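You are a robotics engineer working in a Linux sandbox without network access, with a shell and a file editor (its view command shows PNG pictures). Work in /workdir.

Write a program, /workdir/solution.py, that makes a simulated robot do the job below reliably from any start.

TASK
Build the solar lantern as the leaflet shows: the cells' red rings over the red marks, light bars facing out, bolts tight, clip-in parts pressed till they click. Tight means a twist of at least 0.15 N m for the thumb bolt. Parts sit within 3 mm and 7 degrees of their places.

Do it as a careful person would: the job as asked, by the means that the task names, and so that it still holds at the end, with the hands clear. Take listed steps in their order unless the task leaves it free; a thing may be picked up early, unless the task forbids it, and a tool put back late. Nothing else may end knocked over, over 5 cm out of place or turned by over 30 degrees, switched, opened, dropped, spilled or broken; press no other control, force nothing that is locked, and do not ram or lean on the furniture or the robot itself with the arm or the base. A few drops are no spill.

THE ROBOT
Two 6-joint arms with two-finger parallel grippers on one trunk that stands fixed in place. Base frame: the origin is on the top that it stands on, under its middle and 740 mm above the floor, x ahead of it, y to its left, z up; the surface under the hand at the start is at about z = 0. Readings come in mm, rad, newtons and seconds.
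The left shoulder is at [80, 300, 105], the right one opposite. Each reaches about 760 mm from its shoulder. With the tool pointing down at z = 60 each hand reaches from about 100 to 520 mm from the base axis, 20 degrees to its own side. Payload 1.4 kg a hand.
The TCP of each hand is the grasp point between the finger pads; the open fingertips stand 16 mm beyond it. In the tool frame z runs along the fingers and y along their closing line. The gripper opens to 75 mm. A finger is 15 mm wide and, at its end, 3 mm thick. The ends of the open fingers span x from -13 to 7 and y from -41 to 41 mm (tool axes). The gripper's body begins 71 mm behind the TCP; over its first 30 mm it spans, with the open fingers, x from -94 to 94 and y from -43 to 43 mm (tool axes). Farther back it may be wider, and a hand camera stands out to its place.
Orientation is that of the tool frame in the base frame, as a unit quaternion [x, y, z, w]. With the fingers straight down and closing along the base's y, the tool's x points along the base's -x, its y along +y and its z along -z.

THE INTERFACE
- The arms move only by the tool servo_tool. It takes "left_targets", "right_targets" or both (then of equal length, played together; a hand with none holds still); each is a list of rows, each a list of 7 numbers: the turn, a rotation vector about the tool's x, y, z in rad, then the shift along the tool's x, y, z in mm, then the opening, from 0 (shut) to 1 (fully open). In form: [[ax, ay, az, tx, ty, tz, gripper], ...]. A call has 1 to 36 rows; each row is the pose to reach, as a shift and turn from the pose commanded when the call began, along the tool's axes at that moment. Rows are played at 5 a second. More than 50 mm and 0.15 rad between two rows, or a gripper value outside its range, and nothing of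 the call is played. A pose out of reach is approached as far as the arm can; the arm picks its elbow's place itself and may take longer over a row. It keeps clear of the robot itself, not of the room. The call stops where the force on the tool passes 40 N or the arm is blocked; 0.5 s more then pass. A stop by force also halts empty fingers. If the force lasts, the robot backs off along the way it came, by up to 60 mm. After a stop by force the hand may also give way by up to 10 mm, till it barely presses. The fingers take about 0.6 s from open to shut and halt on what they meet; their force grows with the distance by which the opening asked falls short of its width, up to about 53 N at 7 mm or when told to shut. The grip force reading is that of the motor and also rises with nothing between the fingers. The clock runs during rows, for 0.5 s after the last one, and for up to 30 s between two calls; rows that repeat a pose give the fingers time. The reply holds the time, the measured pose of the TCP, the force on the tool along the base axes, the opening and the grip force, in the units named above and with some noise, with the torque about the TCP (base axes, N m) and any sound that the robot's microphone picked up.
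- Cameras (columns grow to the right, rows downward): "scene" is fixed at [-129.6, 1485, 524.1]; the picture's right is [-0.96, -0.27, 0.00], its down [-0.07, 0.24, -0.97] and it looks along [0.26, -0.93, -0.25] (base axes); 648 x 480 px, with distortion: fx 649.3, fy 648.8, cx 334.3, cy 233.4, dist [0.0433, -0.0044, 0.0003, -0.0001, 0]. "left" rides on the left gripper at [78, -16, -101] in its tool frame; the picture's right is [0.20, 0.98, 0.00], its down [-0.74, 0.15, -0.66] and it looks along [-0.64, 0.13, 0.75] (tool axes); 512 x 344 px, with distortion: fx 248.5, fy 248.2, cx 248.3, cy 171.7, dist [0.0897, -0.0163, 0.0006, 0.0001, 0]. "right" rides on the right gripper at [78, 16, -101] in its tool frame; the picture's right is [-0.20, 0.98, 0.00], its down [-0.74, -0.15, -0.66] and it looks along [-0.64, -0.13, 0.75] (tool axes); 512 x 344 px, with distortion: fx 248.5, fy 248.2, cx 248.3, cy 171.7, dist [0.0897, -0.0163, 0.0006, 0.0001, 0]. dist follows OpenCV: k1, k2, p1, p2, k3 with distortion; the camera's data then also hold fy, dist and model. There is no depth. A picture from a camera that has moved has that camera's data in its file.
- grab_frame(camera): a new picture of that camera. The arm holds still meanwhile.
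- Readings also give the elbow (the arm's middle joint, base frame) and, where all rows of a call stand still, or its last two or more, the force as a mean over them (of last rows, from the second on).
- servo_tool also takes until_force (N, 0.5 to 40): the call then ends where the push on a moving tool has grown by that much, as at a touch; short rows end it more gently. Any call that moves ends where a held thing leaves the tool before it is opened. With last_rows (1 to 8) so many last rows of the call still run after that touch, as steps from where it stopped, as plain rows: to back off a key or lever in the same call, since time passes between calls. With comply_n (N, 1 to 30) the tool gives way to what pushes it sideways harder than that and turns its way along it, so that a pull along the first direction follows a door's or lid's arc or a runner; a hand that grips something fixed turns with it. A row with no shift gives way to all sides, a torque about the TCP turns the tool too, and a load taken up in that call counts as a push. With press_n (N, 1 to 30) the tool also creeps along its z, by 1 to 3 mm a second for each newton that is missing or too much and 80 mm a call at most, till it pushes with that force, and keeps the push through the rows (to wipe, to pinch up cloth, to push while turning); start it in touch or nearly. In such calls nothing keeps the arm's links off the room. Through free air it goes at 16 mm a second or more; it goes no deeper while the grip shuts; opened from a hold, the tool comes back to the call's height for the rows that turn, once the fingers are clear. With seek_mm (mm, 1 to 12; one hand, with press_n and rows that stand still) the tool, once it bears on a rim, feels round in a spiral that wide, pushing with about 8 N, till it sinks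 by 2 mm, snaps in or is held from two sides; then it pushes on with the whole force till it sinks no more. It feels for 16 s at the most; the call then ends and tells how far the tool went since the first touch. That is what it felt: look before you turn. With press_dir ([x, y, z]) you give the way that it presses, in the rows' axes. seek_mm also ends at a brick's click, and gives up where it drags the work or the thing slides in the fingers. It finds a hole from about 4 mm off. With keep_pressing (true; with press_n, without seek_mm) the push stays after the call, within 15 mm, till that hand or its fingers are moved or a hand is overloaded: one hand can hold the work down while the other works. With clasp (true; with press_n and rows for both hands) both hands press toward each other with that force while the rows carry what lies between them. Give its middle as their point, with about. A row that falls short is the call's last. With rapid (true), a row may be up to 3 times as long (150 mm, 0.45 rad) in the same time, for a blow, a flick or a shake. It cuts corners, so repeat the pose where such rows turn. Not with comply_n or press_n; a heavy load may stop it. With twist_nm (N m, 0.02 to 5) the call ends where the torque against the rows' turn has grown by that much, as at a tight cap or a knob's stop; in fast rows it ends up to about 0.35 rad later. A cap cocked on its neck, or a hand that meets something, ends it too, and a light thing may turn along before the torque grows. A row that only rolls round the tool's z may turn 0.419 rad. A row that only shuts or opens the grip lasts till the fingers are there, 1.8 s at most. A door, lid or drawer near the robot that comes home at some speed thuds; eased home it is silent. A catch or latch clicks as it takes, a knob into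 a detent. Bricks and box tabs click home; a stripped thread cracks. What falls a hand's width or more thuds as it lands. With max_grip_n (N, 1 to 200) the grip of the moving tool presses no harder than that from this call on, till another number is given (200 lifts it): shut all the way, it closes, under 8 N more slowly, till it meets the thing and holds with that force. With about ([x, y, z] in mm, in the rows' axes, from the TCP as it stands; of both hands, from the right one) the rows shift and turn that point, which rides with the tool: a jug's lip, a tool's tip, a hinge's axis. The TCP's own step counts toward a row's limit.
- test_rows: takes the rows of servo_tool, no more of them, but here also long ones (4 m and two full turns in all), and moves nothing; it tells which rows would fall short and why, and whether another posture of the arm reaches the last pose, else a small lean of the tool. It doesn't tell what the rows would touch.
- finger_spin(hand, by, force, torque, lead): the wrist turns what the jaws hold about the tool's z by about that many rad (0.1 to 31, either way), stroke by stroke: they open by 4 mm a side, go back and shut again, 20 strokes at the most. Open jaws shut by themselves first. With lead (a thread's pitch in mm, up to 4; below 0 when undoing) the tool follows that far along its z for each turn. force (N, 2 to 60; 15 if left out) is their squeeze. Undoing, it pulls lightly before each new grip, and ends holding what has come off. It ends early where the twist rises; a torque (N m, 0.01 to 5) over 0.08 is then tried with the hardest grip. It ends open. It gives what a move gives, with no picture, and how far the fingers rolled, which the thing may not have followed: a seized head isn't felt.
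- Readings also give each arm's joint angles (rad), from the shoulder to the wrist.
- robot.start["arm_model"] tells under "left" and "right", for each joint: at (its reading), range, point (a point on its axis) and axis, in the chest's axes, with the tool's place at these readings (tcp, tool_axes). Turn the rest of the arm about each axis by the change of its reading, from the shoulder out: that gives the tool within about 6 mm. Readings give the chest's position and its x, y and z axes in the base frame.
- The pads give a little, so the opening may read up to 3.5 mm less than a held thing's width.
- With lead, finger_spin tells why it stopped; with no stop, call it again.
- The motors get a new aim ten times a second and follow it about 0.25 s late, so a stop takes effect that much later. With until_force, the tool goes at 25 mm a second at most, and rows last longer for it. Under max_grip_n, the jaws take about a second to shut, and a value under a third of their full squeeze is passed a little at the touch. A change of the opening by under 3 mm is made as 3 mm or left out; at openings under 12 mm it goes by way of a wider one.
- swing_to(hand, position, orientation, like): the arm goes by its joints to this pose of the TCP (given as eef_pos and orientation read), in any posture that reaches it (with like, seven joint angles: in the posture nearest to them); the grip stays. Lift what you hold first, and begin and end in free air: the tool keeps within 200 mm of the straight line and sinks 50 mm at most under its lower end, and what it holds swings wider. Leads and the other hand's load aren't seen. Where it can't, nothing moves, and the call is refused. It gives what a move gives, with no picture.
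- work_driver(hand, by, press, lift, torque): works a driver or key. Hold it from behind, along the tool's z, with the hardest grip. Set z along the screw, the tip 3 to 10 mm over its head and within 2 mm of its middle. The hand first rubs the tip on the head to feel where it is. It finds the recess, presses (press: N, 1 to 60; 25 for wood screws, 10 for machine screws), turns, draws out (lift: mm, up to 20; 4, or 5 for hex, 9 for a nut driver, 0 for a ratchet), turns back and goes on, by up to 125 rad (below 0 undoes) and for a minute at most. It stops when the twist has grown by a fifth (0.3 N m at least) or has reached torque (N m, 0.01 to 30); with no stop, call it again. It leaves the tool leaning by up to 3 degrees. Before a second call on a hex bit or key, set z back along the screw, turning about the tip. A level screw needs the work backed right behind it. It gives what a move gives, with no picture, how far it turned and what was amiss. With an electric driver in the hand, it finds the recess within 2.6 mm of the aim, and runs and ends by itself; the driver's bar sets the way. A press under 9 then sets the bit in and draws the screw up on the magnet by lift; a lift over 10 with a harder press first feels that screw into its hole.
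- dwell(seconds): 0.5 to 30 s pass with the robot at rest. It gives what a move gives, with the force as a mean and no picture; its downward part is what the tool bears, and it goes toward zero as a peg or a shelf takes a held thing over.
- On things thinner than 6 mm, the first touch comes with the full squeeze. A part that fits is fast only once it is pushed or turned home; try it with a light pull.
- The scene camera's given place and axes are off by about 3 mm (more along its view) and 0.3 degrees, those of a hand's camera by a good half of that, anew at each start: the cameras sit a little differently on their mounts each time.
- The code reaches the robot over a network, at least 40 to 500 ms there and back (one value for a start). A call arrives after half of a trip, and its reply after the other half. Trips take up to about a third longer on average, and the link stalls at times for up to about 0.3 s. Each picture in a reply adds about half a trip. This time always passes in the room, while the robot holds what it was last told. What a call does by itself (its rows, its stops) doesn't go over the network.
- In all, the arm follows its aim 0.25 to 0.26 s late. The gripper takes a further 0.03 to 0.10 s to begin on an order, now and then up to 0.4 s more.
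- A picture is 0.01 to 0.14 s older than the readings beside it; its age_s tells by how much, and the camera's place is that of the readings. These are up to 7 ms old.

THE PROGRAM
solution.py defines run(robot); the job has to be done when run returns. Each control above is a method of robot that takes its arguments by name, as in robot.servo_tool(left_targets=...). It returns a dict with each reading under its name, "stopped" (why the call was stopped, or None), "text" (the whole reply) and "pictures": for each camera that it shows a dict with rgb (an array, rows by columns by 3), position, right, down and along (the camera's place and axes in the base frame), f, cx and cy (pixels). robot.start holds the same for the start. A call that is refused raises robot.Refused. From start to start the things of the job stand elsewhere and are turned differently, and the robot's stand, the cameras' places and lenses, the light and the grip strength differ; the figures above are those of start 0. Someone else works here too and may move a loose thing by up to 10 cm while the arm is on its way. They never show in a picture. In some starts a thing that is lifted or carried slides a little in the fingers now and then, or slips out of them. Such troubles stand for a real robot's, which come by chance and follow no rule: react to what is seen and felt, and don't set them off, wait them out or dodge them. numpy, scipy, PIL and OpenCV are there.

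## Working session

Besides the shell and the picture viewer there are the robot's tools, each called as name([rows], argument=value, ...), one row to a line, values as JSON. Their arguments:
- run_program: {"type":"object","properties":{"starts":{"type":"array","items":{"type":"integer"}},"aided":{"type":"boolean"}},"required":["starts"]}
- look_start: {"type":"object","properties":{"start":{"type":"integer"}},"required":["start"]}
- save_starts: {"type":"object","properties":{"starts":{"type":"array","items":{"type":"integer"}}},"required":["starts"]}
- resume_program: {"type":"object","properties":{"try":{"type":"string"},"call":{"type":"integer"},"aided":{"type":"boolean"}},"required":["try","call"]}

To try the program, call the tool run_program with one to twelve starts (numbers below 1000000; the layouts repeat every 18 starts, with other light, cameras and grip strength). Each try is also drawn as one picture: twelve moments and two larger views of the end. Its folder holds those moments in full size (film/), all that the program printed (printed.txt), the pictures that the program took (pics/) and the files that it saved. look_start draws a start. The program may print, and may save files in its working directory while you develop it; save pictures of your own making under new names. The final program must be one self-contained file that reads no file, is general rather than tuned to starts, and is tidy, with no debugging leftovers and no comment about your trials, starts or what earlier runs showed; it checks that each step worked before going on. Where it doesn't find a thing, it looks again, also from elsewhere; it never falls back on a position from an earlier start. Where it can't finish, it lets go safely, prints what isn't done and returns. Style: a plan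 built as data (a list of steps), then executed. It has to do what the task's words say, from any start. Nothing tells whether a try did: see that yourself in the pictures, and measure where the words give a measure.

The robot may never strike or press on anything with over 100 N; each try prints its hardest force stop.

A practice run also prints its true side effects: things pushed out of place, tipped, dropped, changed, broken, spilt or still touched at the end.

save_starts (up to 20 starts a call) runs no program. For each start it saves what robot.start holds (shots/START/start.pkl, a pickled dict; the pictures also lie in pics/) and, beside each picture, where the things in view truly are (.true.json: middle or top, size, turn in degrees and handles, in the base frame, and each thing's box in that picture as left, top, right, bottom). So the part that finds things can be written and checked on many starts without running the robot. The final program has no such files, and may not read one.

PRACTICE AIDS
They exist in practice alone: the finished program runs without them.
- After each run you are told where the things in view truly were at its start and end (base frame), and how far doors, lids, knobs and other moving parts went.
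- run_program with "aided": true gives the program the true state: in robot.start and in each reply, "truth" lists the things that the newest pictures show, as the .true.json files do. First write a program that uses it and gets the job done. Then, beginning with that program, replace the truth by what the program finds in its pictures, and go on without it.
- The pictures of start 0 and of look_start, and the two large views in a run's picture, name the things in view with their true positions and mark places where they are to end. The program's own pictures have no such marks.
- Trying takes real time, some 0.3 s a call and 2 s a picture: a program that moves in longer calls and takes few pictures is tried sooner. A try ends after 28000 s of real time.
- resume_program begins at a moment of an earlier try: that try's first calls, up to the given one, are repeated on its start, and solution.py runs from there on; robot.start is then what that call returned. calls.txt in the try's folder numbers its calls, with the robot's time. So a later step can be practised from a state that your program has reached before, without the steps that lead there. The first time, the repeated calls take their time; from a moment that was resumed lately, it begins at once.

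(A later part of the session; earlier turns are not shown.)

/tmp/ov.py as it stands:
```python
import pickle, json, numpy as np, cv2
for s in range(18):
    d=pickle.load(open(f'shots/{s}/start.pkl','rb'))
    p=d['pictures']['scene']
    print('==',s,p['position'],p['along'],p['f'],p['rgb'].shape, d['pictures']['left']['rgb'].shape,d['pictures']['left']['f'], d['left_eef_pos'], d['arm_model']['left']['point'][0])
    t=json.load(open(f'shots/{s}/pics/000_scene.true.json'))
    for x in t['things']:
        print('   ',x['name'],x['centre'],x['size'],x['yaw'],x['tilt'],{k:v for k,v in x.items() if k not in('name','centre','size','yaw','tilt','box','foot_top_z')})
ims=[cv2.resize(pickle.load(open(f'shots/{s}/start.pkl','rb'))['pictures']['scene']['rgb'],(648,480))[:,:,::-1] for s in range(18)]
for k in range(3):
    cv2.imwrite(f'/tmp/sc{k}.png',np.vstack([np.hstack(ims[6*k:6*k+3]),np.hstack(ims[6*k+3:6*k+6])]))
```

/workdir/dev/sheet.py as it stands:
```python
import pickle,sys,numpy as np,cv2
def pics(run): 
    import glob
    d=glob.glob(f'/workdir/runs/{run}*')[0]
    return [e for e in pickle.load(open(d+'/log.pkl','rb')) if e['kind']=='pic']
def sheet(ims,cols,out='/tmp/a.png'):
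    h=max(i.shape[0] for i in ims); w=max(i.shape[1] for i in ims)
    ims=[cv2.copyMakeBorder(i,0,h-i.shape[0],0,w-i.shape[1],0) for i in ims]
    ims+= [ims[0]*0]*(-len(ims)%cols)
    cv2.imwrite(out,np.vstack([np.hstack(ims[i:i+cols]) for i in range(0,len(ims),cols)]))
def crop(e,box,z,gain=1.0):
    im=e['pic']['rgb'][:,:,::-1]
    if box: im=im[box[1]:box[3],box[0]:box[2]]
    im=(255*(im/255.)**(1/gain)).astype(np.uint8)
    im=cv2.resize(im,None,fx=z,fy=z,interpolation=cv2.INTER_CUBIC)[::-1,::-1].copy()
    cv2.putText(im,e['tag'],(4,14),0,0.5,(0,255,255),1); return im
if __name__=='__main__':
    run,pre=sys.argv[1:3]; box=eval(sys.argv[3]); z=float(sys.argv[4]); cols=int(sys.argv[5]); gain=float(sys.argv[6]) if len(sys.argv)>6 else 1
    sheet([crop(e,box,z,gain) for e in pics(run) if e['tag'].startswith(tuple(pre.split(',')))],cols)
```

```bash
cd /workdir && cat src/60_room.py src/55_eyes.py
```

```text
# ---------------------------------------------------------------- room to move

FAR = 20.0
TRUNK = np.array([(0, 0, z, 58) for z in range(0, 500, 40)], float)
STAND_BALLS = sum(link < 1 for link, *_ in LINK_BALLS)
UPPER_BALLS = sum(link < 2 for link, *_ in LINK_BALLS)


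def ball_gaps(some, others):
    """The least gap between two sets of balls."""
    a, b = some[..., :3], others[..., :3]
    squares = (a ** 2).sum(-1)[..., None] + (b ** 2).sum(-1)[..., None, :] - 2 * a @ np.swapaxes(b, -1, -2)
    return (np.sqrt(np.maximum(squares, 0)) - some[..., 3:] - others[..., None, :, 3]).min((-1, -2))


def skin_balls(shape, place):
    return np.c_[apply(place, shape.skin), np.zeros(len(shape.skin))]


class Room:
    """The bench, the clutter and a list of (shape, pose); it tells how far an arm is from them, up to FAR."""

    def __init__(self, clutter, scene):
        self.clutter, self.scene = clutter, scene
        self.hazards = []

    def gaps(self, balls, floor=True):
        if not balls.size:
            return np.zeros(balls.shape[:-2])
        points, radii = balls[..., :3].reshape(-1, 3), balls[..., 3].ravel()
        gaps = np.minimum(points[:, 2] - radii if floor else FAR + 0 * radii, FAR)
        if self.clutter:
            gaps = np.minimum(gaps, self.clutter.distance(points) - radii)
        low, high = (points - radii[:, None]).min(0) - FAR, (points + radii[:, None]).max(0) + FAR
        for shape, place in self.scene + self.hazards:
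            middle = apply(place, shape.middle)
            if (middle + shape.reach < low).any() or (middle - shape.reach > high).any():
                continue
            local = apply(inv(place), points)
            over = np.maximum(np.maximum(shape.low - local, local - shape.high), 0)
            rows = np.flatnonzero(np.einsum('pk,pk->p', over, over) < np.maximum(gaps + radii, 1e-3) ** 2)
            if len(rows):
                gaps[rows] = np.minimum(gaps[rows], shape.distance(local[rows]) - radii[rows])
        return gaps.reshape(balls.shape[:-1]).min(-1)

    def arm_gaps(self, arm, joints, opening, load=None):
        """For rows of joint readings; the load is a set of balls in the tool's frame."""
        hand = hand_balls(arm.sign, opening)
        if load is not None:
            hand = np.concatenate([hand, np.broadcast_to(load, hand.shape[:-2] + load.shape)], -2)
        links, hand = arm.link_balls(joints), carried(arm.pose_at(joints), hand)
        moving = np.concatenate([links[:, UPPER_BALLS - 2:], hand], 1)
        own = np.minimum(ball_gaps(hand[:, ::-3], links[:, :UPPER_BALLS]), ball_gaps(moving[:, ::-3], TRUNK))
        return np.minimum(self.gaps(moving), own - 10)


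def arms_apart(arm, joints, opening, load=None):
    """How far an arm would be from the other one, as that stands now."""
    def coarse(each, balls, extra):
        fingers = len(LINK_BALLS) + 2 * len(FINGER_BALLS)
        rows = np.r_[:len(LINK_BALLS), len(LINK_BALLS):fingers:5, fingers:balls.shape[-2]]
        return balls[..., rows, :] if extra is None else np.concatenate([balls[..., rows, :], extra], -2)

    other = arm.other
    own = coarse(arm, arm.balls(joints, opening), None if load is None else carried(arm.pose_at(joints), load[::4]))
    held = skin_balls(other.held.shape, other.held.pose())[::4] if other.held else None
    return ball_gaps(own, coarse(other, other.balls(other.joints, other.width), held))


SWEEP = np.array([450, 500, 380, 300, 240, 130])  # about how far the hand's parts go for a rad of each joint


def posture(arm, swivel, radius, height, lean, roll):
    return arm.joints_for(arm.base @ rot_z(swivel) @ shift(radius, 0, height) @ rot_y(-lean) @ rot_z(roll) @ DOWN)


def waypoints(arm, start, end):
    """Postures by way of which an arm may get round things: its two ends raised, and high ones between."""
    points = []
    for joints in (start, end):
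        tool = arm.pose_at(joints)
        points += [joints - (0, 0.1 * k, 0.04 * k, 0, 0, 0) for k in (1, 2, 4)]
        points += [arm.joints_for(shift(z=rise) @ tool) for rise in (30, 70)]
        points += [arm.joints_for(tool @ shift(z=-back)) for back in (30, 70)]
        for radius, height, lean in ((230, 170, 10), (260, 240, 30), (330, 320, 50)):
            high = posture(arm, arm.sign * joints[0] / DEG, radius, height, lean, 0)
            points += [np.r_[joints[0], high[1:5], other[5]] for other in (start, end)]
    points += [(start + end) / 2 - (0, 0.15 * k, 0.05 * k, 0, 0, 0) for k in (1, 2, 3)]
    return [joints for joints in points if joint_room(joints) > 0]


def find_route(room, arm, end, opening, load=None):
    """Corners in joint space from where an arm is to the end, clear of all; None if there are none."""
    def gaps(rows):
        return np.minimum(room.arm_gaps(arm, rows, opening, load), arms_apart(arm, rows, opening, load) - 25)

    nodes = np.array([arm.joints, end] + waypoints(arm, arm.joints, end))
    at_nodes = gaps(nodes)
    if arms_apart(arm, nodes[1:2], opening, load)[0] < min(30, arms_apart(arm, nodes[:1], opening, load)[0] - 1):
        return None
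    lengths = norm((nodes[:, None] - nodes) * SWEEP)
    for margin in (16.0, 9.0, 4.0):
        costs = lengths + 60
        blocked = np.r_[False, False, at_nodes[2:] < np.minimum(margin, at_nodes[:2].min() + 0.1 * lengths[2:, :2].min(1))]
        costs[blocked] = costs[:, blocked] = np.inf
        clear = set()
        for _ in range(70):
            before = dijkstra(costs, indices=0, return_predecessors=True)[1]
            if before[1] < 0:
                break
            chain = [1]
            while chain[0]:
                chain.insert(0, before[chain[0]])
            for a, b in zip(chain, chain[1:]):
                if (a, b) in clear:
                    continue
                rows = np.linspace(nodes[a], nodes[b], 3 + int(lengths[a, b] / 18))
                allowed = at_nodes[:2] - 2 + 0.1 * norm((rows[:, None] - nodes[:2]) * SWEEP)
                if (gaps(rows) < np.minimum(allowed.min(1), margin)).any():
                    costs[a, b] = costs[b, a] = np.inf
                    break
                clear.add((a, b))
            else:
                return list(nodes[chain])
    return None


@functools.cache
def some_postures(sign):
    """A fixed cloud of joint readings with the hand looking down or outward."""
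    swivel, radius, height, lean, side, roll = np.random.default_rng(0).uniform(
        (-110, 110, 50, -15, -35, -112), (110, 560, 400, 85, 35, 112), (90000, 6)).T
    tools = spin(2, swivel * DEG) @ spin(1, -lean * DEG) @ spin(0, side * DEG) @ spin(2, roll * DEG) @ DOWN
    tools[:, :3, 3] = np.c_[radius * np.cos(swivel * DEG), radius * np.sin(swivel * DEG), height]
    joints = solve_joints(sign, tools)
    return joints[joint_room(joints) > 0.03]


def viewpoints(room, arm, points, span=190, pitch=40, unlike=(), facing=None):
    """Joint readings from which an arm's camera sees some points well, the best first.

    It should look down on them by about pitch degrees, and from another side than the cameras that are unlike.
    A flat part is best seen from the side that it is facing."""
    joints = some_postures(arm.sign)
    middle = points.mean(0)
    joints = joints[np.abs(wrap(arm.sign * joints[:, 0] / DEG - yaw_of(pose(np.outer(middle - arm.base[:3, 3], EX))))) < 70]
    cameras = arm.pose_at(joints) @ arm.camera.local
    ahead = (middle - cameras[:, None, :3, 3]) @ cameras[:, :3, :3]
    rows = np.flatnonzero((ahead[:, 0, 2] > 0.75 * norm(ahead[:, 0])) & (norm(ahead[:, 0]) < 2.4 * span))
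    joints, eyes = joints[rows], cameras[rows, :3, 3]
    ahead = (points - eyes[:, None]) @ cameras[rows, :3, :3]
    x, y = np.moveaxis(ahead[..., :2] / np.maximum(ahead[..., 2:], 1), -1, 0)
    shown = (np.abs(x) < 0.88) & (np.abs(y) < 0.6) & (np.abs(x) > 0.55 * (y + 0.24))
    toward = unit(eyes - middle)
    costs = (6 * (1 - shown.mean(1)) + 2 * (x ** 2 + y ** 2).mean(1) + 3 * np.abs(np.log(norm(eyes - middle) / span))
             + ((np.arcsin(toward[:, 2]) / DEG - pitch) / 22) ** 2 + norm((joints - arm.joints) * SWEEP) / 900)
    for eye in unlike:
        costs += 3 * (toward @ unit(eye - middle)) ** 4
    if facing is not None:
        costs += 7 * np.exp(-(toward @ facing / 0.45) ** 2) - 0.8 * np.sign(toward @ facing)
    others = arm.other.balls(arm.other.joints, arm.other.width)
    rows = np.argsort(costs)[:750]
    for batch in np.array_split(rows, 3) if len(rows) > 3 else ():
        batch = batch[arms_apart(arm, joints[batch], arm.opening) > 60]
        batch = batch[room.arm_gaps(arm, joints[batch], arm.opening) > 17][:70]
        for k in batch:
            rays, ranges = unit(points - eyes[k]), norm(points - eyes[k])
            along = np.clip(rays @ (others[:, :3] - eyes[k]).T, 0, ranges[:, None])
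            hidden = (norm(eyes[k] + along[..., None] * rays[:, None] - others[:, :3]) < others[:, 3]).any(1)
            hidden |= trace(room.scene, eyes[k], rays)[0] < ranges - 12
            costs[k] += 9 * (hidden & shown[k]).mean()
        yield from joints[batch[np.argsort(costs[batch])][:3]]
# ---------------------------------------------------------------- seeing

BENCH_AREA = np.array([(-50, -520), (660, 760)])
GAUGE_SLACK = spread_of(0.25, 0.25, 0.4, 0, 0, 0)


def level_doubt(place, across, height, tilt, heading):
    """A covariance in a thing's own axes from deviations along and about the bench's axes."""
    back = adjoint(pose(place[:3, :3].T))
    return back @ spread_of(across, across, height, tilt, tilt, heading) @ back.T


class Thing(Frame):
    def __init__(self, belief, kind):
        super().__init__(belief, None, np.eye(4), np.zeros((6, 6)))
        self.kind, self.shape, self.looks = kind, SHAPES[kind], LOOKS[kind]
        self.known = self.built = self.sought = False
        self.last_seen = None
        self.homes, self.tried = [], []
        self.lead = 0.0  # how much the pictures favour this way round over the other

    def middle(self):
        return apply(self.pose(), self.shape.middle)

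    def facing(self):
        return self.pose()[:3, :3] @ FACES[self.kind] if self.kind in FACES else None

    def edge_on(self, eye):
        return self.kind in FACES and abs(self.facing() @ unit(eye - self.middle())) < 0.3

    def lay(self, place, across, heading):
        self.put(None, place, level_doubt(place, across, 0.1, 0.12, heading))
        self.known = True

    def lose(self):
        self.put(None, self.pose(), np.zeros((6, 6)))
        self.known = self.built = self.sought = False
        self.last_seen, self.lead = self.middle(), 0.0


def hand_shapes(tool, width):
    return [(FINGERS[0], tool @ shift(y=-width / 2)), (FINGERS[1], tool @ shift(y=width / 2)), (RAIL, tool)]


class View:
    """A hand camera's picture, with the state of the arms."""

    def __init__(self, arm, data):
        self.arm, self.picture, self.width, self.joints = arm, Picture(data), arm.width, arm.joints
        self.other_arm = arm.other.balls(arm.other.joints, arm.other.width)
        self.other_hand = hand_shapes(arm.other.hand.pose(), arm.other.width)
        for shape, place in hand_shapes(np.eye(4), self.width):
            self.picture.hidden |= self.picture.silhouette(shape, inv(arm.camera.local) @ place, 2)

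    def camera(self):
        self.arm.settle(self.joints)
        return self.arm.camera.pose()

    def scene(self, thing, things):
        """What the camera has before it, with the given thing first."""
        others = [(other.shape, other.pose()) for other in things if other.known and other is not thing]
        return [(thing.shape, thing.pose())] + others + hand_shapes(self.arm.hand.pose(), self.width) + self.other_hand

    def share_in_sight(self, shape, place):
        ahead = apply(inv(self.camera()) @ place, shape.skin)
        pixels = self.picture.project(ahead)
        clear = self.picture.shows(pixels, 4) & ~self.picture.at(self.picture.hidden, pixels)
        return (clear & (ahead[:, 2] > 0.5 * norm(ahead))).mean()


class Eyes:
    def __init__(self, belief, things):
        self.belief, self.things = belief, things
        self.dice = np.random.default_rng(1)

    def gauge(self, arm, rgb, width, reaches):
        """Finds how a camera sits on its hand by the fingers' outline in its picture."""
        image = cv2.GaussianBlur(np.asarray(rgb, np.float32), (0, 0), 1.0)
        lines = [(np.linspace(a, b, count + 2)[1:-1] + EY * width / 2) * (1, side, 1) for side in (1, -1)
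                 for a, b, count in zip(FINGER_EDGE, FINGER_EDGE[1:], (2, 8, 14))]
        points, tangents = np.vstack(lines), np.vstack([np.gradient(line, axis=0) for line in lines])
        given = mount = arm.camera.local
        prior = np.linalg.inv(self.belief.doubt(arm.camera, arm.hand))
        for reach in reaches:
            ahead = apply(inv(mount), points)
            pixels = arm.lens.project(ahead)
            normals = unit(arm.lens.project(ahead + 0.01 * tangents @ mount[:3, :3]) - pixels)[:, ::-1] * (1, -1)
            line = pixels[:, None] + np.arange(-reach, reach + 0.1, TAP)[:, None] * normals[:, None]
            slopes = norm(np.gradient(lookup(image, line, cv2.INTER_CUBIC), axis=1))
            misses = peak_at(slopes, slopes[:, 1:-1].argmax(1) + 1) * TAP - reach
            pull = np.einsum('pak,pk->pa', arm.lens.project(ahead[:, None] - 0.01 * np.eye(3)) - pixels[:, None], normals) * 100
            jacobian = np.c_[pull, np.cross(ahead, pull)]
            weights = 3 / (1 + (4 * misses / reach) ** 2) ** 2
            information, pull = (jacobian.T * weights) @ jacobian, jacobian.T @ (weights * misses)
            seen = mount @ step_of(np.linalg.solve(information + 1e-3 * prior, pull))
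            mount = mount @ step_of(np.linalg.solve(information + prior, pull + prior @ twist_of(inv(mount) @ given)))
        self.belief.learn(arm.camera, arm.hand, seen, information @ np.linalg.inv(np.eye(6) + GAUGE_SLACK @ information))

    def fit(self, view, thing, doubt=None):
        """Fits a thing near its believed place. Gives the fit and a score from 0 to 1; None if it is out of sight."""
        camera = view.camera()
        scene = view.scene(thing, self.things)
        doubt = self.belief.doubt(thing, view.arm.camera) if doubt is None else doubt
        outline = Outline(view.picture, camera, scene, 3.0)
        if len(outline) < 10:
            return None, None
        twist, _ = rough_fit(outline, inv(camera) @ thing.pose(), doubt + self.slack(thing, camera, 1.5), self.dice)
        loose = 9 * doubt + self.slack(thing, camera, 8)
        fit = fine_fit(view.picture, camera, scene, thing.pose() @ step_of(twist), loose)
        if fit is None:
            return None, None
        scene[0] = thing.shape, fit.place
        shades = (1,) if thing.parent is None else (1, 0.7, 0.45)
        return fit, np.sqrt(fit.edges * likeness(view.picture, camera, scene, shades))

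    @staticmethod
    def slack(thing, camera, scale=1.0, depth=1.0):
        """The least doubt that one picture leaves about a thing."""
        toward = apply(inv(thing.pose()), camera[:3, 3]) - thing.shape.middle
        span, along = norm(toward), unit(toward)
        floor = spread_of(*[0.0006 * span] * 3, *[0.1 + 0.03 * span / thing.shape.reach] * 3)
        floor[:3, :3] += np.outer(along, along) * (depth * span * (0.002 + 0.0003 * span / thing.shape.reach)) ** 2
        centre = adjoint(shift(*thing.shape.middle))
        return scale ** 2 * centre @ floor @ centre.T

    def accept(self, view, thing, fit, shaken=None):
        """Believes in a fit. If it comes as a surprise, the thing has moved, and its doubt first grows by shaken."""
        camera = view.camera()
        slack = self.slack(thing, camera, 3, 2) if thing.parent is view.arm.hand else self.slack(thing, camera)
        information = fit.information @ np.linalg.inv(np.eye(6) + slack @ fit.information)
        miss = twist_of(inv(thing.pose()) @ fit.place)
        surprise = miss @ np.linalg.solve(np.eye(6) + information @ self.belief.doubt(thing, view.arm.camera), information @ miss)
        if shaken is not None and surprise > 30:
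            thing.loosen(shaken)
        self.belief.learn(thing, view.arm.camera, inv(camera) @ fit.place, information)

    def observe(self, view, thing, least=0.5, shaken=None):
        """Takes in what a picture shows of a thing. Gives the score, or None if the thing is out of sight."""
        if view.share_in_sight(thing.shape, thing.pose()) < 0.15 or thing.edge_on(view.camera()[:3, 3]):
            return None
        fit, score = self.fit(view, thing)
        if shaken is not None and fit and score < 0.6:
            other_fit, other_score = self.fit(view, thing, self.belief.doubt(thing, view.arm.camera) + shaken)
            if other_fit and other_score > score + 0.08:
                fit, score = other_fit, other_score
        if fit and score >= least:
            self.accept(view, thing, fit, shaken)
        return score

    def seeds(self, view, thing, height):
        """Patches of a thing's telling colour that no known thing explains: (merit, view, point)."""
        picture, camera, looks = view.picture, view.camera(), thing.looks
        mask = picture.painted(looks.paint) & ~picture.hidden
        for other in self.things:
            if other.known and other is not thing:
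                mask &= ~self.covered(view, other)
        mask = cv2.morphologyEx(mask.astype(np.uint8), cv2.MORPH_CLOSE, np.ones((3, 3)))
        _, _, stats, centres = cv2.connectedComponentsWithStats(cv2.morphologyEx(mask, cv2.MORPH_OPEN, np.ones((2, 2))))
        if len(centres) < 2:
            return []
        ahead = picture.rays(centres[1:])
        rays = ahead @ camera[:3, :3].T
        span = (camera[2, 3] - height) / np.maximum(-rays[:, 2], 0.01)
        points = camera[:3, 3] + rays * span[:, None]
        areas = stats[1:, cv2.CC_STAT_AREA] * (span / picture.focal[0]) ** 2 * ahead[:, 2] ** 3
        misfit = np.abs(np.log(areas / looks.area))
        valid = (misfit < 1.3) & (span < 620) & ((points[:, :2] > BENCH_AREA[0]) & (points[:, :2] < BENCH_AREA[1])).all(1)
        seeds, own, bench = [], picture.painted(looks.paint), picture.painted('table')
        for k in np.flatnonzero(valid):
            left, top, width, depth = stats[k + 1, :4] + (-5, -5, 10, 10)
            around = np.s_[max(top, 0):top + depth, max(left, 0):left + width]
            on_bench = bench[around].sum() / max(1, (~own[around]).sum())
            seeds.append((2 * on_bench - misfit[k] - span[k] / 300, view, points[k]))
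        return seeds

    @staticmethod
    def covered(view, thing):
        mask = view.picture.silhouette(thing.shape, inv(view.camera()) @ thing.pose(), 2)
        return mask & ~view.picture.painted('yellow') if thing.kind == 'handle' else mask

    def guess(self, view, thing, rest, point):
        """Tries a thing in every heading with its telling colour at a point. Gives the best (score, fit)."""
        camera, looks = view.camera(), thing.looks
        upright = rest[2, 2] ** 2 > 0.9
        circle = 360 if not upright else 360 // looks.turns if looks.turns else 1
        trials = []
        for heading in range(0, circle, 30):
            place = rot_z(heading) @ rest
            place[:2, 3] = point[:2] - apply(place, looks.spot)[:2]
            thing.lay(place, 100, 12 if circle > 1 else 0.1)
            doubt = self.belief.doubt(thing, view.arm.camera)
            ray = unit(apply(inv(place), camera[:3, 3]) - looks.spot)
            bearing = (np.eye(3) - np.outer(ray, ray)) @ adjoint(inv(shift(*looks.spot)))[:3]
            noise = np.eye(3) * (2 + 0.15 * thing.shape.reach) ** 2
            doubt -= doubt @ bearing.T @ np.linalg.solve(bearing @ doubt @ bearing.T + noise, bearing @ doubt)
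            outline = Outline(view.picture, camera, view.scene(thing, ()), 4.0)
            if len(outline) >= 8:
                twist, merit = rough_fit(outline, inv(camera) @ place, doubt, self.dice)
                trials.append((merit, place, twist, doubt))
        best = 0.0, None, None
        for _, place, twist, doubt in sorted(trials, key=lambda trial: -trial[0])[:3]:
            thing.local = place @ step_of(twist)
            fit, score = self.fit(view, thing, 0.06 * doubt)
            if fit and score > best[0] and view.share_in_sight(thing.shape, fit.place) > 0.55:
                best = score, fit, place
        thing.known = False
        return best

    def adopt(self, views, view, thing, fit, place):
        """Believes in a fit, and gives the mean score of the thing over the pictures that show it."""
        swing = yaw_of(fit.place @ inv(place))
        guess = rot_z(swing) @ place
        guess[:2, 3] = fit.place[:2, 3]
        thing.lay(guess, 60, 20)
        self.accept(view, thing, fit)
        scores = []
        for other in views:
            span = norm(other.camera()[:3, 3] - thing.middle())
            if other is not view and span < 520 and other.share_in_sight(thing.shape, thing.pose()) > 0.6:
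                scores.append(self.observe(other, thing))
        return [score for score in scores if score is not None]

    def find(self, views, thing, rests):
        """Looks for a thing in the pictures, lying on the bench in one of the given ways."""
        thing.known = False
        rests = [shift(z=thing.shape.floor(rest)) @ rest for rest in rests]
        seeds = [(*seed, rest) for rest in rests for view in views
                 for seed in self.seeds(view, thing, apply(rest, thing.looks.spot)[2])]
        best, before, tried = (0.58, None), self.belief.save(), []
        for _, view, point, rest in sorted(seeds, key=lambda seed: -seed[0]):
            if sum(norm(point - other) < 25 for other, way in tried if way is rest) >= 2:
                continue
            tried.append((point, rest))
            score, fit, place = self.guess(view, thing, rest, point)
            scores = [score] + (self.adopt(views, view, thing, fit, place) if score > 0.58 else [])
            merit = (sum(scores) + 0.3) / (len(scores) + 0.6)
            if merit > best[0]:
                best = merit, self.belief.save()
            self.belief.restore(before)
            if merit > 0.7 or len(tried) >= 14 * len(rests):
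                break
        if best[1]:
            self.belief.restore(best[1])
        return thing.known

    def prefer(self, views, thing, options):
        """Picks the (shape, turn) that the pictures show among look-alikes. Gives its number and its lead."""
        errors = np.zeros(len(options))
        for view in self.best_views(views, thing, 3):
            fit, score = self.fit(view, thing)
            if not fit or score < 0.4:
                continue
            picture, camera, others = view.picture, view.camera(), view.scene(thing, self.things)[1:]
            pixels = pixels_around(picture, thing.shape, inv(camera) @ fit.place, 5000)
            tints = np.array([tint(expected_colours(picture, camera, [(shape, fit.place @ way)] + others, pixels)[0])
                              for shape, way in options])
            telling = norm(tints - tints.mean(0)).max(0) > 0.07
            misses = norm(tints - picture.at(picture.tints, pixels))[:, telling]
            errors += np.minimum(misses, 0.8).sum(1) / (telling.sum() + 10)
        order = np.argsort(errors)
        return order[0], errors[order[1]] - errors[order[0]]

    @staticmethod
    def best_views(views, thing, count):
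        shares = [(view.share_in_sight(thing.shape, thing.pose()), view) for view in views]
        shares = [(norm(view.camera()[:3, 3] - thing.middle()) / share, view) for share, view in shares
                  if share > 0.5 and not thing.edge_on(view.camera()[:3, 3])]
        return [view for span, view in sorted(shares, key=lambda pair: pair[0])[:count] if span < 600]
```

```bash
cd /workdir && cat dev/lg.sh; grep -n "SETBACK\|TROUBLE\|STATE" runs/024_start11/dbg.txt | tail -8; W=190 dev/lg.sh 024:11 255 330 | tail -50
```

```text
#!/bin/bash
# lg.sh RUN:START first last [egrep -v pattern]
r=${1%%:*}; s=${1##*:}; [ "$r" = "$1" ] && s='*'
cat $(ls -d /workdir/runs/$(printf %03d $((10#$r)))_start$s | tail -1)/dbg.txt | awk -v a=${2:-0} -v b=${3:-99999} '($1+0>=a && $1+0<=b) || $1+0==0' | egrep -v "${4:-XXXX}" | cut -c1-${W:-170}
126:231 STATE before dimmer knob t=660 cpu=103
145:267 STATE before lamp core t=722 cpu=108
161:297 STATE before light bar 1 t=772 cpu=114
170:317 SETBACK the bar does not lie in the fingers as planned
175:325 SETBACK the bar is not where it was
176:325 STATE recover t=812 cpu=120
187:327 TROUBLE no hand can bring the bar to its place
188:329 STATE end t=836 cpu=131
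259 peck [-0.9 0.3] -> [-0.2 -1.6 7.2 -0.9 -0.2 0.1] lowest 5.85
262 peck [-0.6 -0.5] -> [-1.2 0.2 2.8 -0.2 0.2 0.2] lowest 5.85
262 release [-1.2 0.2 2.8 -0.2 0.2 0.2]
263 # heard: snap
264 push 22 [1. -0.1 -2.9]
267 clicked
267 STATE before lamp core t=722 cpu=108
267 take core left c2.3 w29 | lean 6 x0 o47 c0.7 | lean 6 x0 o41 c0.5 true [415.0, 85.0, 19.0] yaw -52.0 tilt 0 (belief [402.6 88.7 19. ] 38) on foot [126.1 61.8 19. ]
270 see l core 0.82 [-1.7 -0.7 -0.2 0.1 -0.  0.2]
279 see l core 0.78
279 held w 28.7 true [414.0, 86.0, 37.0] yaw -52.0 tilt 0 (belief [402.6 89.9 38.1] 39) on foot [125.1 62.8 37. ]
283 see l core 0.76; deck 0.84
282 see r foot 0.78 [-0.8 1.7 1.  0.2 0.  0.1]; deck 0.78; core 0.80
286 see l core 0.76; deck 0.84 [1.7 0.7 0. 0. 0. 0.3]
285 see r foot 0.73 [-1.2 -0. -0.  0.  0.1 0.1]; deck 0.78; core 0.76 [-1.3 -0.6 -0.2 -0. -0.8 -0. ]
286 insert doubt 0.51
290 peck [0. 0.] -> [1.  0.4 0.8 -0.  0. -0.1] lowest 2.50
290 release [1.  0.4 0.8 -0.  0. -0.1]
292 push 8 [-0.4 -0.6 -0.1]
296 see l deck 0.82; core 0.84 [0.3 0.1 2.1 0.2 -0.5 0.4]
297 see r foot 0.80 [-0.4 0.9 -0.  0.  0. -0. ]; deck 0.78; core 0.89
297 misfit [0.77 1.49]  true [290.0, 21.0, 59.0] yaw -89.0 tilt 0 (belief [276.9 22.9 59.5] 2) on foot [0. 0. 59.]
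297 STATE before light bar 1 t=772 cpu=114
297 take bar right c3.9 w12 | lean 12 x0 o30 c0.6 | lean 12 x7 o24 c1.5 true [337.0, -159.0, 29.0] yaw -90.0 tilt 0 (belief [325.5 -158.5  28.9] -90) on foot [43.9 -180.8  29. ]
299 see r bar rack 0.91; bar 0.57
308 see r bar 0.49 [0.3 1.1 0.6 2.2 -0.5 -0.1]
308 held w 10.9 true [337.0, -159.0, 65.0] yaw -90.0 tilt 1 (belief [327.3 -159.3  66.2] -90) on foot [43.9 -180.8  65. ]
313 see r bar 0.61; foot 0.63 [-2.1 -0.6 0.1 -0.  0.1 -0.2]; deck 0.76; core 0.88
312 see l foot 0.78 [-0.7 -2.1 0.8 -0.2 -0. -0.2]; deck 0.73 [0.3 0.7 -0.5 -0.1 0.1 0.1]; core 0.85; bar 0.59 [-0.3 -1.3 1.7 -0.1 0.2 0. ]
316 see r bar 0.68; foot 0.79; deck 0.76; core 0.88
315 see l foot 0.77 [-0.3 -0.9 -0. -0. -0. -0.3]; deck 0.73 [0.3 0.9 0. -0.1 0.  0. ]; core 0.83; bar 0.62 [-0.2 4.6 0.  9.5 0.5 0.1]
317 SETBACK the bar does not lie in the fingers as planned
317 put aside right bar
317 lay down right c0.4 w12 | - | lean 0 x0 o24 c0.4 [236.6 -330.4  46.1]
319 see r bar 0.54 [0.2 -4.1 -1.9 -3.9 -0.4 0. ]
325 see r bar 0.36
325 SETBACK the bar is not where it was
325 STATE recover t=812 cpu=120
325 LOCATE bar [235.6 -330.4  26. ] true [267.0, -341.0, 2.0] yaw -120.0 tilt 90 (belief [235.6 -330.4  26. ] -120) on foot [-29.3 -361.5  2. ]
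327 find bar True true [267.0, -341.0, 2.0] yaw -120.0 tilt 90 (belief [258.7 -343.2  1.6] 61) on foot [-29.3 -361.5  2. ]
327 relay bar
327 NO RELAY
327 relay bar
327 NO RELAY
327 relay bar
327 NO RELAY
327 relay bar
327 NO RELAY
327 TROUBLE no hand can bring the bar to its place
329 STATE end t=836 cpu=131
```

```bash
cd /workdir && cat dev/dbg.py dev/all.py
```

```text
import pickle,os,io,time,zlib,traceback
np.set_printoptions(precision=1,suppress=True,linewidth=200)
DBG={'n':0,'robot':None,'t0':time.time(),'seen':[],'b':None,'mute':0,'truth':{}}
def fmt(x):
    if isinstance(x,np.ndarray): return str(x).replace('  ',' ').replace('[ ','[')
    if isinstance(x,(float,np.floating)): return f'{x:.2f}'
    if isinstance(x,(list,tuple)) and not hasattr(x,'_fields'): return '['+' '.join(map(fmt,x))+']'
    if isinstance(x,Move):
        f=lambda o:f'lean {np.degrees(np.arccos(min(1,-o.tool[2,2]))):.0f} x{o.extra:.0f} o{o.opening:.0f} c{o.cost:.1f}' if o else '-'
        return f'{x.arm.side} c{x.cost:.1f} w{x.width:.0f} | {f(x.pick)} | {f(x.place)}'
    if isinstance(x,Thing): return x.kind
    if isinstance(x,Arm): return x.side
    return str(x)
def twd(m): t=twist_of(m); return np.r_[t[:3],t[3:]/DEG]
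def now(): return DBG['robot'].count+DBG['n'] if DBG['robot'] else 0
def dbg(tag,*a):
    flush()
    with open('dbg.txt','a') as f: print(now(),tag,*map(fmt,a),file=f)
def flush():
    seen,DBG['seen']=DBG['seen'],[]; b=DBG['b']
    for view in dict.fromkeys(s[0] for s in seen):
        own=[s for s in seen if s[0] is view]; things=[s[1] for s in own]; os.makedirs('ov',exist_ok=True)
        pickle.dump(dict(arm=view.arm.side,cam=own[-1][4],width=view.width,hand=own[-1][5],other=view.other_hand_state,pic=view.call,
            things=[(t.kind,p,t in things,None) for t,p in own[-1][6]],doubts=[(s[1].kind,s[7],s[8]) for s in own],
            lens=(view.picture.focal,view.picture.centre,view.picture.dist),last=own[-1][9]),open(f'ov/{view.call:04d}_{view.arm.side[0]}_{now()-view.call}.pkl','wb'))
        with open('dbg.txt','a') as f: print(view.call,'see',view.arm.side[0],'; '.join(f"{s[1].kind} {fmt(s[2])}"+(f" {fmt(s[3])}" if s[3] is not None and (norm(s[3][:3])>0.9 or norm(s[3][3:])>1.5) else '') for s in own),file=f)
class Rec:
    "logs every call"
    def __init__(s,robot): s.r=robot; s.start=robot.start; s.Refused=robot.Refused; s.log=[]; s.count=0; DBG['robot']=s; s.note(robot.start)
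    def note(s,r):
        if r.get('truth'): DBG['truth']=r['truth']
    def __getattr__(s,name):
        if name.startswith('__'): raise AttributeError(name)
        f=getattr(s.r,name)
        def g(**kw):
            flush(); s.count+=1
            try: r=f(**kw)
            except s.Refused as e: s.log.append((now(),name,kw,{'refused':str(e)})); dbg('REFUSED',name,e); raise
            s.log.append((now(),name,kw,{k:v for k,v in r.items() if k!='pictures'})); s.note(r)
            x=[l for l in r['text'].split('\n') if l and not l.startswith(('time','left_','right_','chest','stops so far')) and 'joints allow' not in l]
            if x and name!='grab_frame': dbg('#',' | '.join(x)[:300])
            return r
        return g
    def save(s): flush(); pickle.dump(s.log,open('log.pkl','wb'))
class Pk(pickle.Pickler):
    def persistent_id(s,o):
        if isinstance(o,Rec): return ('robot',0)
        if isinstance(o,type) and globals().get(o.__name__) is o and o.__module__==Rec.__module__: return ('g',o.__name__)
        if isinstance(o,Shape):
            for k,v in SHAPES.items():
                if v is o: return ('shape',k)
        if isinstance(o,Looks):
            for k,v in LOOKS.items():
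                if v is o: return ('looks',k)
        if isinstance(o,np.ndarray) and o.shape==GRID_SIZE: return ('none',0)
class Upk(pickle.Unpickler):
    def persistent_load(s,p): return DBG['robot'] if p[0]=='robot' else globals()[p[1]] if p[0]=='g' else SHAPES[p[1]] if p[0]=='shape' else LOOKS[p[1]] if p[0]=='looks' else None
def keep_state(b,tag):
    os.makedirs('st',exist_ok=True); f=io.BytesIO(); Pk(f).dump(b); open(f'st/{now():04d}.pkl','wb').write(zlib.compress(f.getvalue(),1))
    dbg('STATE',tag,f"t={time.time()-DBG['t0']:.0f} cpu={time.process_time():.0f}")
def load_state(path):
    DBG['n']=int(os.path.basename(path)[:4]); b=DBG['b']=Upk(io.BytesIO(zlib.decompress(open(path,'rb').read()))).load()
    b.foot.shape=foot_shape(b.marks)
    return b
def wrap_(owner,name,pre=None,post=None,mute=False):
    f=getattr(owner,name); static=isinstance(vars(owner).get(name),staticmethod)
    def g(*a,**k):
        c=pre and pre(*a,**k); DBG['mute']+=mute
        try: r=f(*a,**k)
        finally: DBG['mute']-=mute
        if post: post(c,r,*a,**k)
        return r
    setattr(owner,name,staticmethod(g) if static else g)
def true_of(thing):
    "truth beside belief, relative to the true foot"
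    b=DBG['b']; T=DBG['truth']; key={'bolt':'thumb bolt'}.get(thing.kind,thing.kind)
    xs=[x for x in T if key in x['name'].split() or x['name'].endswith(key)]; xs=[x for x in xs if x['name'].endswith('rack')==thing.kind.endswith('rack')]
    if not xs: return 'no truth'
    x=min(xs,key=lambda x:norm(np.array(x['centre'])-thing.middle())); f=[x for x in T if x['name'].endswith('foot')]
    out=f"true {x['centre']} yaw {x['yaw']} tilt {x.get('tilt')} (belief {fmt(thing.middle())} {yaw_of(thing.pose()):.0f})"
    if f and thing is not b.foot: out+=f" on foot {fmt(apply(inv(shift(*f[0]['centre'][:2])@rot_z(f[0]['yaw'])),x['centre']))}"
    return out
def patch():
    def view_post(c,r,s,arm,data): s.call=now(); s.other_hand_state=arm.other.hand.pose(),arm.other.width
    wrap_(View,'__init__',None,view_post)
    def ob_pre(s,view,thing,*a,**k): cam=view.camera(); return inv(cam)@thing.pose(),s.belief.doubt(thing,view.arm.camera)
    def ob_post(c,r,s,view,thing,*a,**k):
        if r is None or DBG['mute']: return
        cam=view.camera(); mid=shift(*thing.shape.middle)
        DBG['seen'].append((view,thing,r,twd(inv(c[0]@mid)@inv(cam)@thing.pose()@mid),cam,view.arm.hand.pose(),[(t,t.pose()) for t in s.things if t.known or t is thing],c[0],c[1],thing.pose()))
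    wrap_(Eyes,'observe',ob_pre,ob_post)
    wrap_(Setback,'__init__',lambda s,*a:dbg('SETBACK',*a)); wrap_(Trouble,'__init__',lambda s,*a:dbg('TROUBLE',*a))
    wrap_(Bench,'find',None,lambda c,r,s,v,t,rests:(r or len(v)>5) and dbg('find',t,r,true_of(t) if r else '') ,mute=True)
    wrap_(Bench,'locate',lambda s,t:dbg('LOCATE',t,t.last_seen,true_of(t)))
    wrap_(Bench,'read_details',None,lambda c,r,s,v,t:t.kind in('deck','cell','bar','foot') and (r or abs(t.lead)<0.1) and dbg('lead',t,t.lead,r,s.marks if t.kind=='foot' else ''))
    wrap_(Bench,'travel',None,lambda c,r,s,arm,*a:r or dbg('NO TRAVEL',arm))
    wrap_(Bench,'view_of',None,lambda c,r,s,arm,*a,**k:r or dbg('no view',arm))
    wrap_(Builder,'attempt',lambda s,name,*a:keep_state(s,'before '+name))
    wrap_(Builder,'recover',lambda s:any(not t.known for t in s.things) and keep_state(s,'recover'))
    wrap_(Builder,'relay',lambda s,p,st:dbg('relay',p),lambda c,r,*a:r or dbg('NO RELAY'))
    wrap_(Builder,'put_aside',lambda s,arm:dbg('put aside',arm,arm.held))
    wrap_(Builder,'lay_down',lambda s,m:dbg('lay down',m,m.place.tool[:3,3]))
    wrap_(Hands,'take',lambda s,p,m:dbg('take',p,m,true_of(p)),lambda c,r,s,p,m:dbg('held',f'w {m.arm.width:.1f}',true_of(p)))
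    wrap_(Hands,'push',lambda arm,f,*a:arm.hand.pose(),lambda c,r,arm,f,*a:dbg('push',f,arm.hand.pose()[:3,3]-c[:3,3]))
    wrap_(Hands,'poke',lambda s,p,f:dbg('poke',f))
    wrap_(Fitting,'feel',lambda s:s.part.local,lambda c,r,s:dbg('felt',twd(inv(c)@s.part.local)))
    wrap_(Fitting,'insert',lambda s:dbg('insert','doubt',s.doubt()))
    wrap_(Fitting,'lower',None,lambda c,r,s,aside,low:dbg('peck',np.array(aside),'->',twd(inv(s.goal())@s.part.pose()),'lowest',float(low)))
    wrap_(Fitting,'release',lambda s:dbg('release',twd(inv(s.goal())@s.part.pose())),lambda c,r,s:s.clicked() and dbg('clicked'))
    wrap_(Fitting,'misfit',None,lambda c,r,s:dbg('misfit',r,'click' if s.clicked() else '',true_of(s.part)))
    wrap_(Screwing,'__init__',None,lambda c,r,s,*a:dbg('screw',s.arm,len(s.tools),f'lean {np.degrees(np.arccos(-s.tools[0][2,2])):.0f}'))
    wrap_(Screwing,'sweep',None,lambda c,r,s:dbg('sweep',r,f'w {s.arm.width:.1f} head {s.head()[2,3]:.1f}',true_of(s.bolt).split('(')[0]))
    wrap_(Screwing,'tighten',None,lambda c,r,s:dbg('tighten',r))
import os; os.environ['OMP_NUM_THREADS']=os.environ['OPENBLAS_NUM_THREADS']='1'
import glob,pickle,sys,time,json
for f in sorted(glob.glob('/workdir/src/*.py')): exec(compile(open(f).read(),f,'exec'))
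cv2.setNumThreads(1)
np.set_printoptions(precision=2,suppress=True,linewidth=170)
sys.path.insert(0,'/workdir/dev')
from sheet import sheet
def getlog(pat): return pickle.load(open(sorted(glob.glob(f'/workdir/runs/{pat}/log.pkl'))[-1],'rb'))
def survey_log(s): return getlog(f'00[89]_start{s}' if s<14 else f'010_start{s}')
def truths(log):
    T={}
    for n,k,r in log:
        for x in r.get('truth') or []: T[(x['name'],tuple(x['centre']))]=x
    return list(T.values())
def overlay(view,things,z=2,box=None,gain=1.3,tag='',only=None):
    pic=view.picture; cam=view.camera(); P=[]
    for t in things:
        if t.known and (only is None or t in only) and view.share_in_sight(t.shape,t.pose())>0:
            P.append(Outline(pic,cam,view.scene(t,things),2.0).pixels)
    P=np.vstack(P) if P else np.zeros((0,2))
    if box is None: box=(0,0,512,290) if only is None or not len(P) else np.r_[np.maximum(P.min(0)-15,0),np.minimum(P.max(0)+15,pic.size)].astype(int)
    if z>50: z=min(z/(box[2]-box[0]),0.75*z/(box[3]-box[1]))
    im=(255*(pic.rgb[box[1]:box[3],box[0]:box[2],::-1]/255)**(1/gain)).astype(np.uint8)
    im=cv2.resize(im,None,fx=z,fy=z,interpolation=cv2.INTER_CUBIC)
    for p in P:
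        q=(p-box[:2]+0.5)*z-0.5
        cv2.circle(im,tuple(int(v) for v in np.rint(q*16)),9,(255,0,255),-1,cv2.LINE_AA,4)
    im=im[::-1,::-1].copy(); cv2.putText(im,tag,(4,14),0,0.5,(0,255,255),1); return im
class Stub: pass
def rundir(run):
    a,_,b=str(run).partition(':'); return sorted(glob.glob(f'/workdir/runs/{int(a):03d}_start{b or "*"}'))[-1]
def replay_survey(s):
    log=survey_log(s); R=Stub(); R.start=log[0][2]; B=Belief(); A={k:Arm(R,B,k) for k in('left','right')}; views=[]; A['left'].other,A['right'].other=A['right'],A['left']
    for n,k,r in log[1:]:
        if n=='grab_frame': views.append(View(A[k['camera']],r['pictures'][k['camera']]))
        else: [a.take_reading(r) for a in A.values()]
    return log,B,A,views
def compare(view,things,t,size=200,tag=''):
    "real crop beside rendered crop"
    pic=view.picture; cam=view.camera(); P=pic.project(apply(inv(cam)@t.pose(),t.shape.skin)); c=(P.min(0)+P.max(0))/2; h=(P.max(0)-P.min(0)).max()/2+6
    g=np.linspace(h,-h,size); px=np.stack(np.meshgrid(g,g),-1)+c
    real=lookup(pic.rgb,px,cv2.INTER_CUBIC); col=trace(view.scene(t,things),cam[:3,3],pic.rays(px)@cam[:3,:3].T)[1].reshape(size,size,3)
    im=np.clip(np.vstack([real,col])[...,::-1],0,255).astype(np.uint8).copy(); cv2.putText(im,tag,(2,12),0,0.45,(0,255,255),1); return im
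def draw_map(C,things,tag='',z=3):
    C.distance(np.zeros((1,3))); h=C.heights
    im=np.zeros(h.shape+(3,),np.uint8); im[C.bare]=(80,80,20); im[h>0]=cv2.applyColorMap(np.clip(h,0,255).astype(np.uint8),cv2.COLORMAP_AUTUMN)[h>0]; im[h>160]=(200,200,200)
    im=cv2.resize(im,None,fx=z,fy=z,interpolation=cv2.INTER_NEAREST)
    for t in things:
        if t.known:
            for p in apply(t.pose(),t.shape.skin):
                q=((p-GRID_LOW)/CELL+0.5)*z; im[int(np.clip(q[0],0,im.shape[0]-1)),int(np.clip(q[1],0,im.shape[1]-1))]=(255,255,0) if t.kind not in('handle','core','knob','stopper','disc','globe') else (255,0,255)
    im=im[::-1,::-1].copy(); cv2.putText(im,tag,(4,14),0,0.5,(0,255,255),1); return im
def state(run,n):
    "loads a pickled Builder offline"
    if 'Upk' not in globals(): exec(open('/workdir/dev/dbg.py').read(),globals()); np.set_printoptions(precision=2)
    return load_state(rundir(run)+f'/st/{n:04d}.pkl')
def why(end,arm,G):
    t,c=end.survey(arm,G); rows=np.flatnonzero(np.isfinite(c.min((1,2))))
    o=best_options(end,arm,G,rows,t,c) if len(rows) else []
    return {int(r):x.cost for r,x in zip(rows,o) if x.cost<np.inf},len(rows)
```

```bash
cd /workdir && python3 dev/ov.py 024:11 308 325 4 300; cat dev/ov.py
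```

```text
# usage: ov.py run:start first last [cols] [size] [plain|full]
exec(open('/workdir/dev/ds.py').read())
a,b=int(sys.argv[2]),int(sys.argv[3]); cols=int(sys.argv[4]) if len(sys.argv)>4 else 5; S=int(sys.argv[5]) if len(sys.argv)>5 else 340
opt=' '.join(sys.argv[6:]); ims=[]
for f in sorted(glob.glob(rundir(sys.argv[1])+'/ov/*.pkl')):
    name=f.split('/')[-1][:-4]
    if not a<=int(name[:4])<=b: continue
    s=Shot(f); ks=[i for i,t in enumerate(s.d['things']) if t[2] and i!=s.k]+[s.k]
    Ps=[P for k in ks if k is not None for P in [Outline(s.picture,s.cam,s.scene(k),3.0).pixels] if len(P)]
    P=Ps[-1] if Ps else np.array([[0,0],[511,343.]])
    c=(P.min(0)+P.max(0))/2; h=max((P.max(0)-P.min(0)).max()/2+25,55)
    if 'full' in opt: c=np.array([256,172.]); h=256
    z=S/(2*h); M=np.array([[-z,0,S/2+z*c[0]],[0,-z,S/2+z*c[1]]])
    im=cv2.warpAffine((255*(s.picture.rgb[...,::-1]/255)**(1/1.3)).astype(np.uint8),M,(S,S),flags=cv2.INTER_CUBIC)
    for k,Q in enumerate(Ps if 'plain' not in opt else []):
        for p in Q@M[:,:2].T+M[:,2]: cv2.circle(im,tuple(int(v) for v in np.rint(p*16)),10,(255,0,255) if k==len(Ps)-1 else (255,255,0),-1,cv2.LINE_AA,4)
    cv2.putText(im,name,(4,14),0,0.5,(0,255,255),1); ims.append(im)
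sheet(ims,cols)
```

View /tmp/a.png

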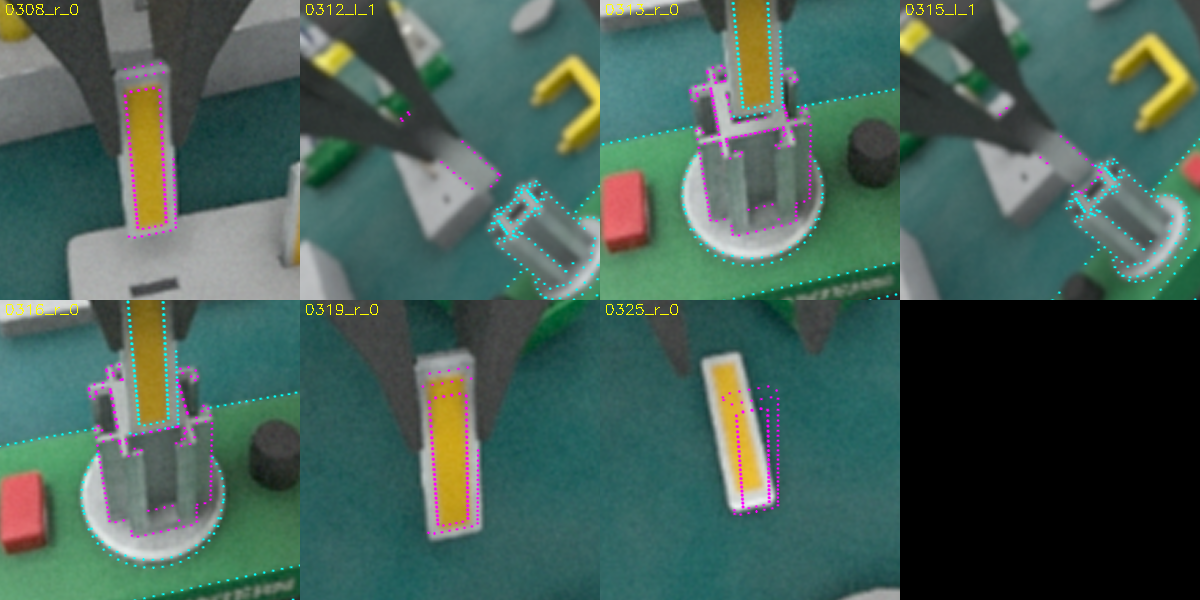

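```bash
cd /workdir && grep -n "SETBACK\|TROUBLE\|STATE" runs/024_start12/dbg.txt | tail -8; W=170 dev/lg.sh 024:12 410 500 | tail -42
```

```text
181:336 STATE before light bar 2 t=880 cpu=122
184:337 SETBACK no way to the bar
200:368 STATE before light bar 3 t=958 cpu=146
218:403 STATE before light bar 4 t=1018 cpu=159
240:441 SETBACK the bar is not in its place
241:441 STATE recover t=1082 cpu=171
244:494 TROUBLE the bar is not to be found
245:496 STATE end t=1226 cpu=210
413 see r bar 0.45 [0.3 -0. -0.  1.5 -0.4 -0.1]
413 held w 10.9 true [310.0, -246.0, 65.0] yaw -111.0 tilt 0 (belief [324.7 -244.6  65.5] -110) on foot [-133. -196.1  65. ]
417 see r bar 0.61; deck 0.80; core 0.75
416 see l deck 0.79 [-0.5 -1.  0.8 -0.  0.1 0.2]; core 0.63; bar 0.57 [-0.3 -1.3 1. -1.1 0. -0. ]
420 see r bar 0.62; deck 0.80; core 0.75
419 see l deck 0.82; core 0.58; bar 0.58
420 insert doubt 0.55
424 peck [0. 0.] -> [-0.1 -0.1 17.4 -0.2 0. -0.2] lowest 24.50
424 release [-0.1 -0.1 17.4 -0.2 0. -0.2]
428 see r deck 0.72; core 0.23; bar 0.41 [1.2 1.1 7.2 -1.2 2.1 -0.1]
429 see l deck 0.84; core 0.40; bar 0.19
431 see r foot 0.38; deck 0.63 [-0.3 0.9 -0.1 0.2 0.1 -0.1]; core 0.86; bar 0.37
433 see l foot 0.40; deck 0.75; core 0.69; bar 0.26
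433 misfit [0.54 7.19]  true [150.0, -83.0, 70.0] yaw 81.0 tilt 0 (belief [150.3 -89.4 78.8] -9) on foot [-0.2 -10.2 70. ]
435 see r foot 0.62 [1.8 3.  0.2 0. -0.1 0.2]; deck 0.75 [-0.8 -1. -0.2 0.2 0. -0.2]; core 0.77; bar 0.23
437 see l foot 0.72 [-1.1 2.3 -0.2 -0.1 0.2 -0.5]; deck 0.83; core 0.79
439 see r foot 0.71 [0.4 -1.3 -0. -0.  0.  0.4]; deck 0.75 [-0.8 -0.9 -0.1 -0.1 0. -0.5]; core 0.79; bar 0.21
441 see l foot 0.22; deck 0.71 [1.  0.8 -0.1 0. -0.  0.3]; core 0.81
441 misfit [0.00 0.00]  true [150.0, -83.0, 70.0] yaw 80.0 tilt 0 (belief [148.5 -89.5 71.6] -9) on foot [-0.2 -10.2 70. ]
441 SETBACK the bar is not in its place
441 STATE recover t=1082 cpu=171
441 LOCATE bar [148.5 -89.5 71.6] true [150.0, -83.0, 70.0] yaw 80.0 tilt 0 (belief [148.5 -89.5 71.6] -9) on foot [-0.2 -10.2 70. ]
467 LOCATE bar [148.5 -89.5 71.6] true [150.0, -83.0, 70.0] yaw 80.0 tilt 0 (belief [148.5 -89.5 71.6] -9) on foot [-0.2 -10.2 70. ]
494 TROUBLE the bar is not to be found
496 STATE end t=1226 cpu=210
```

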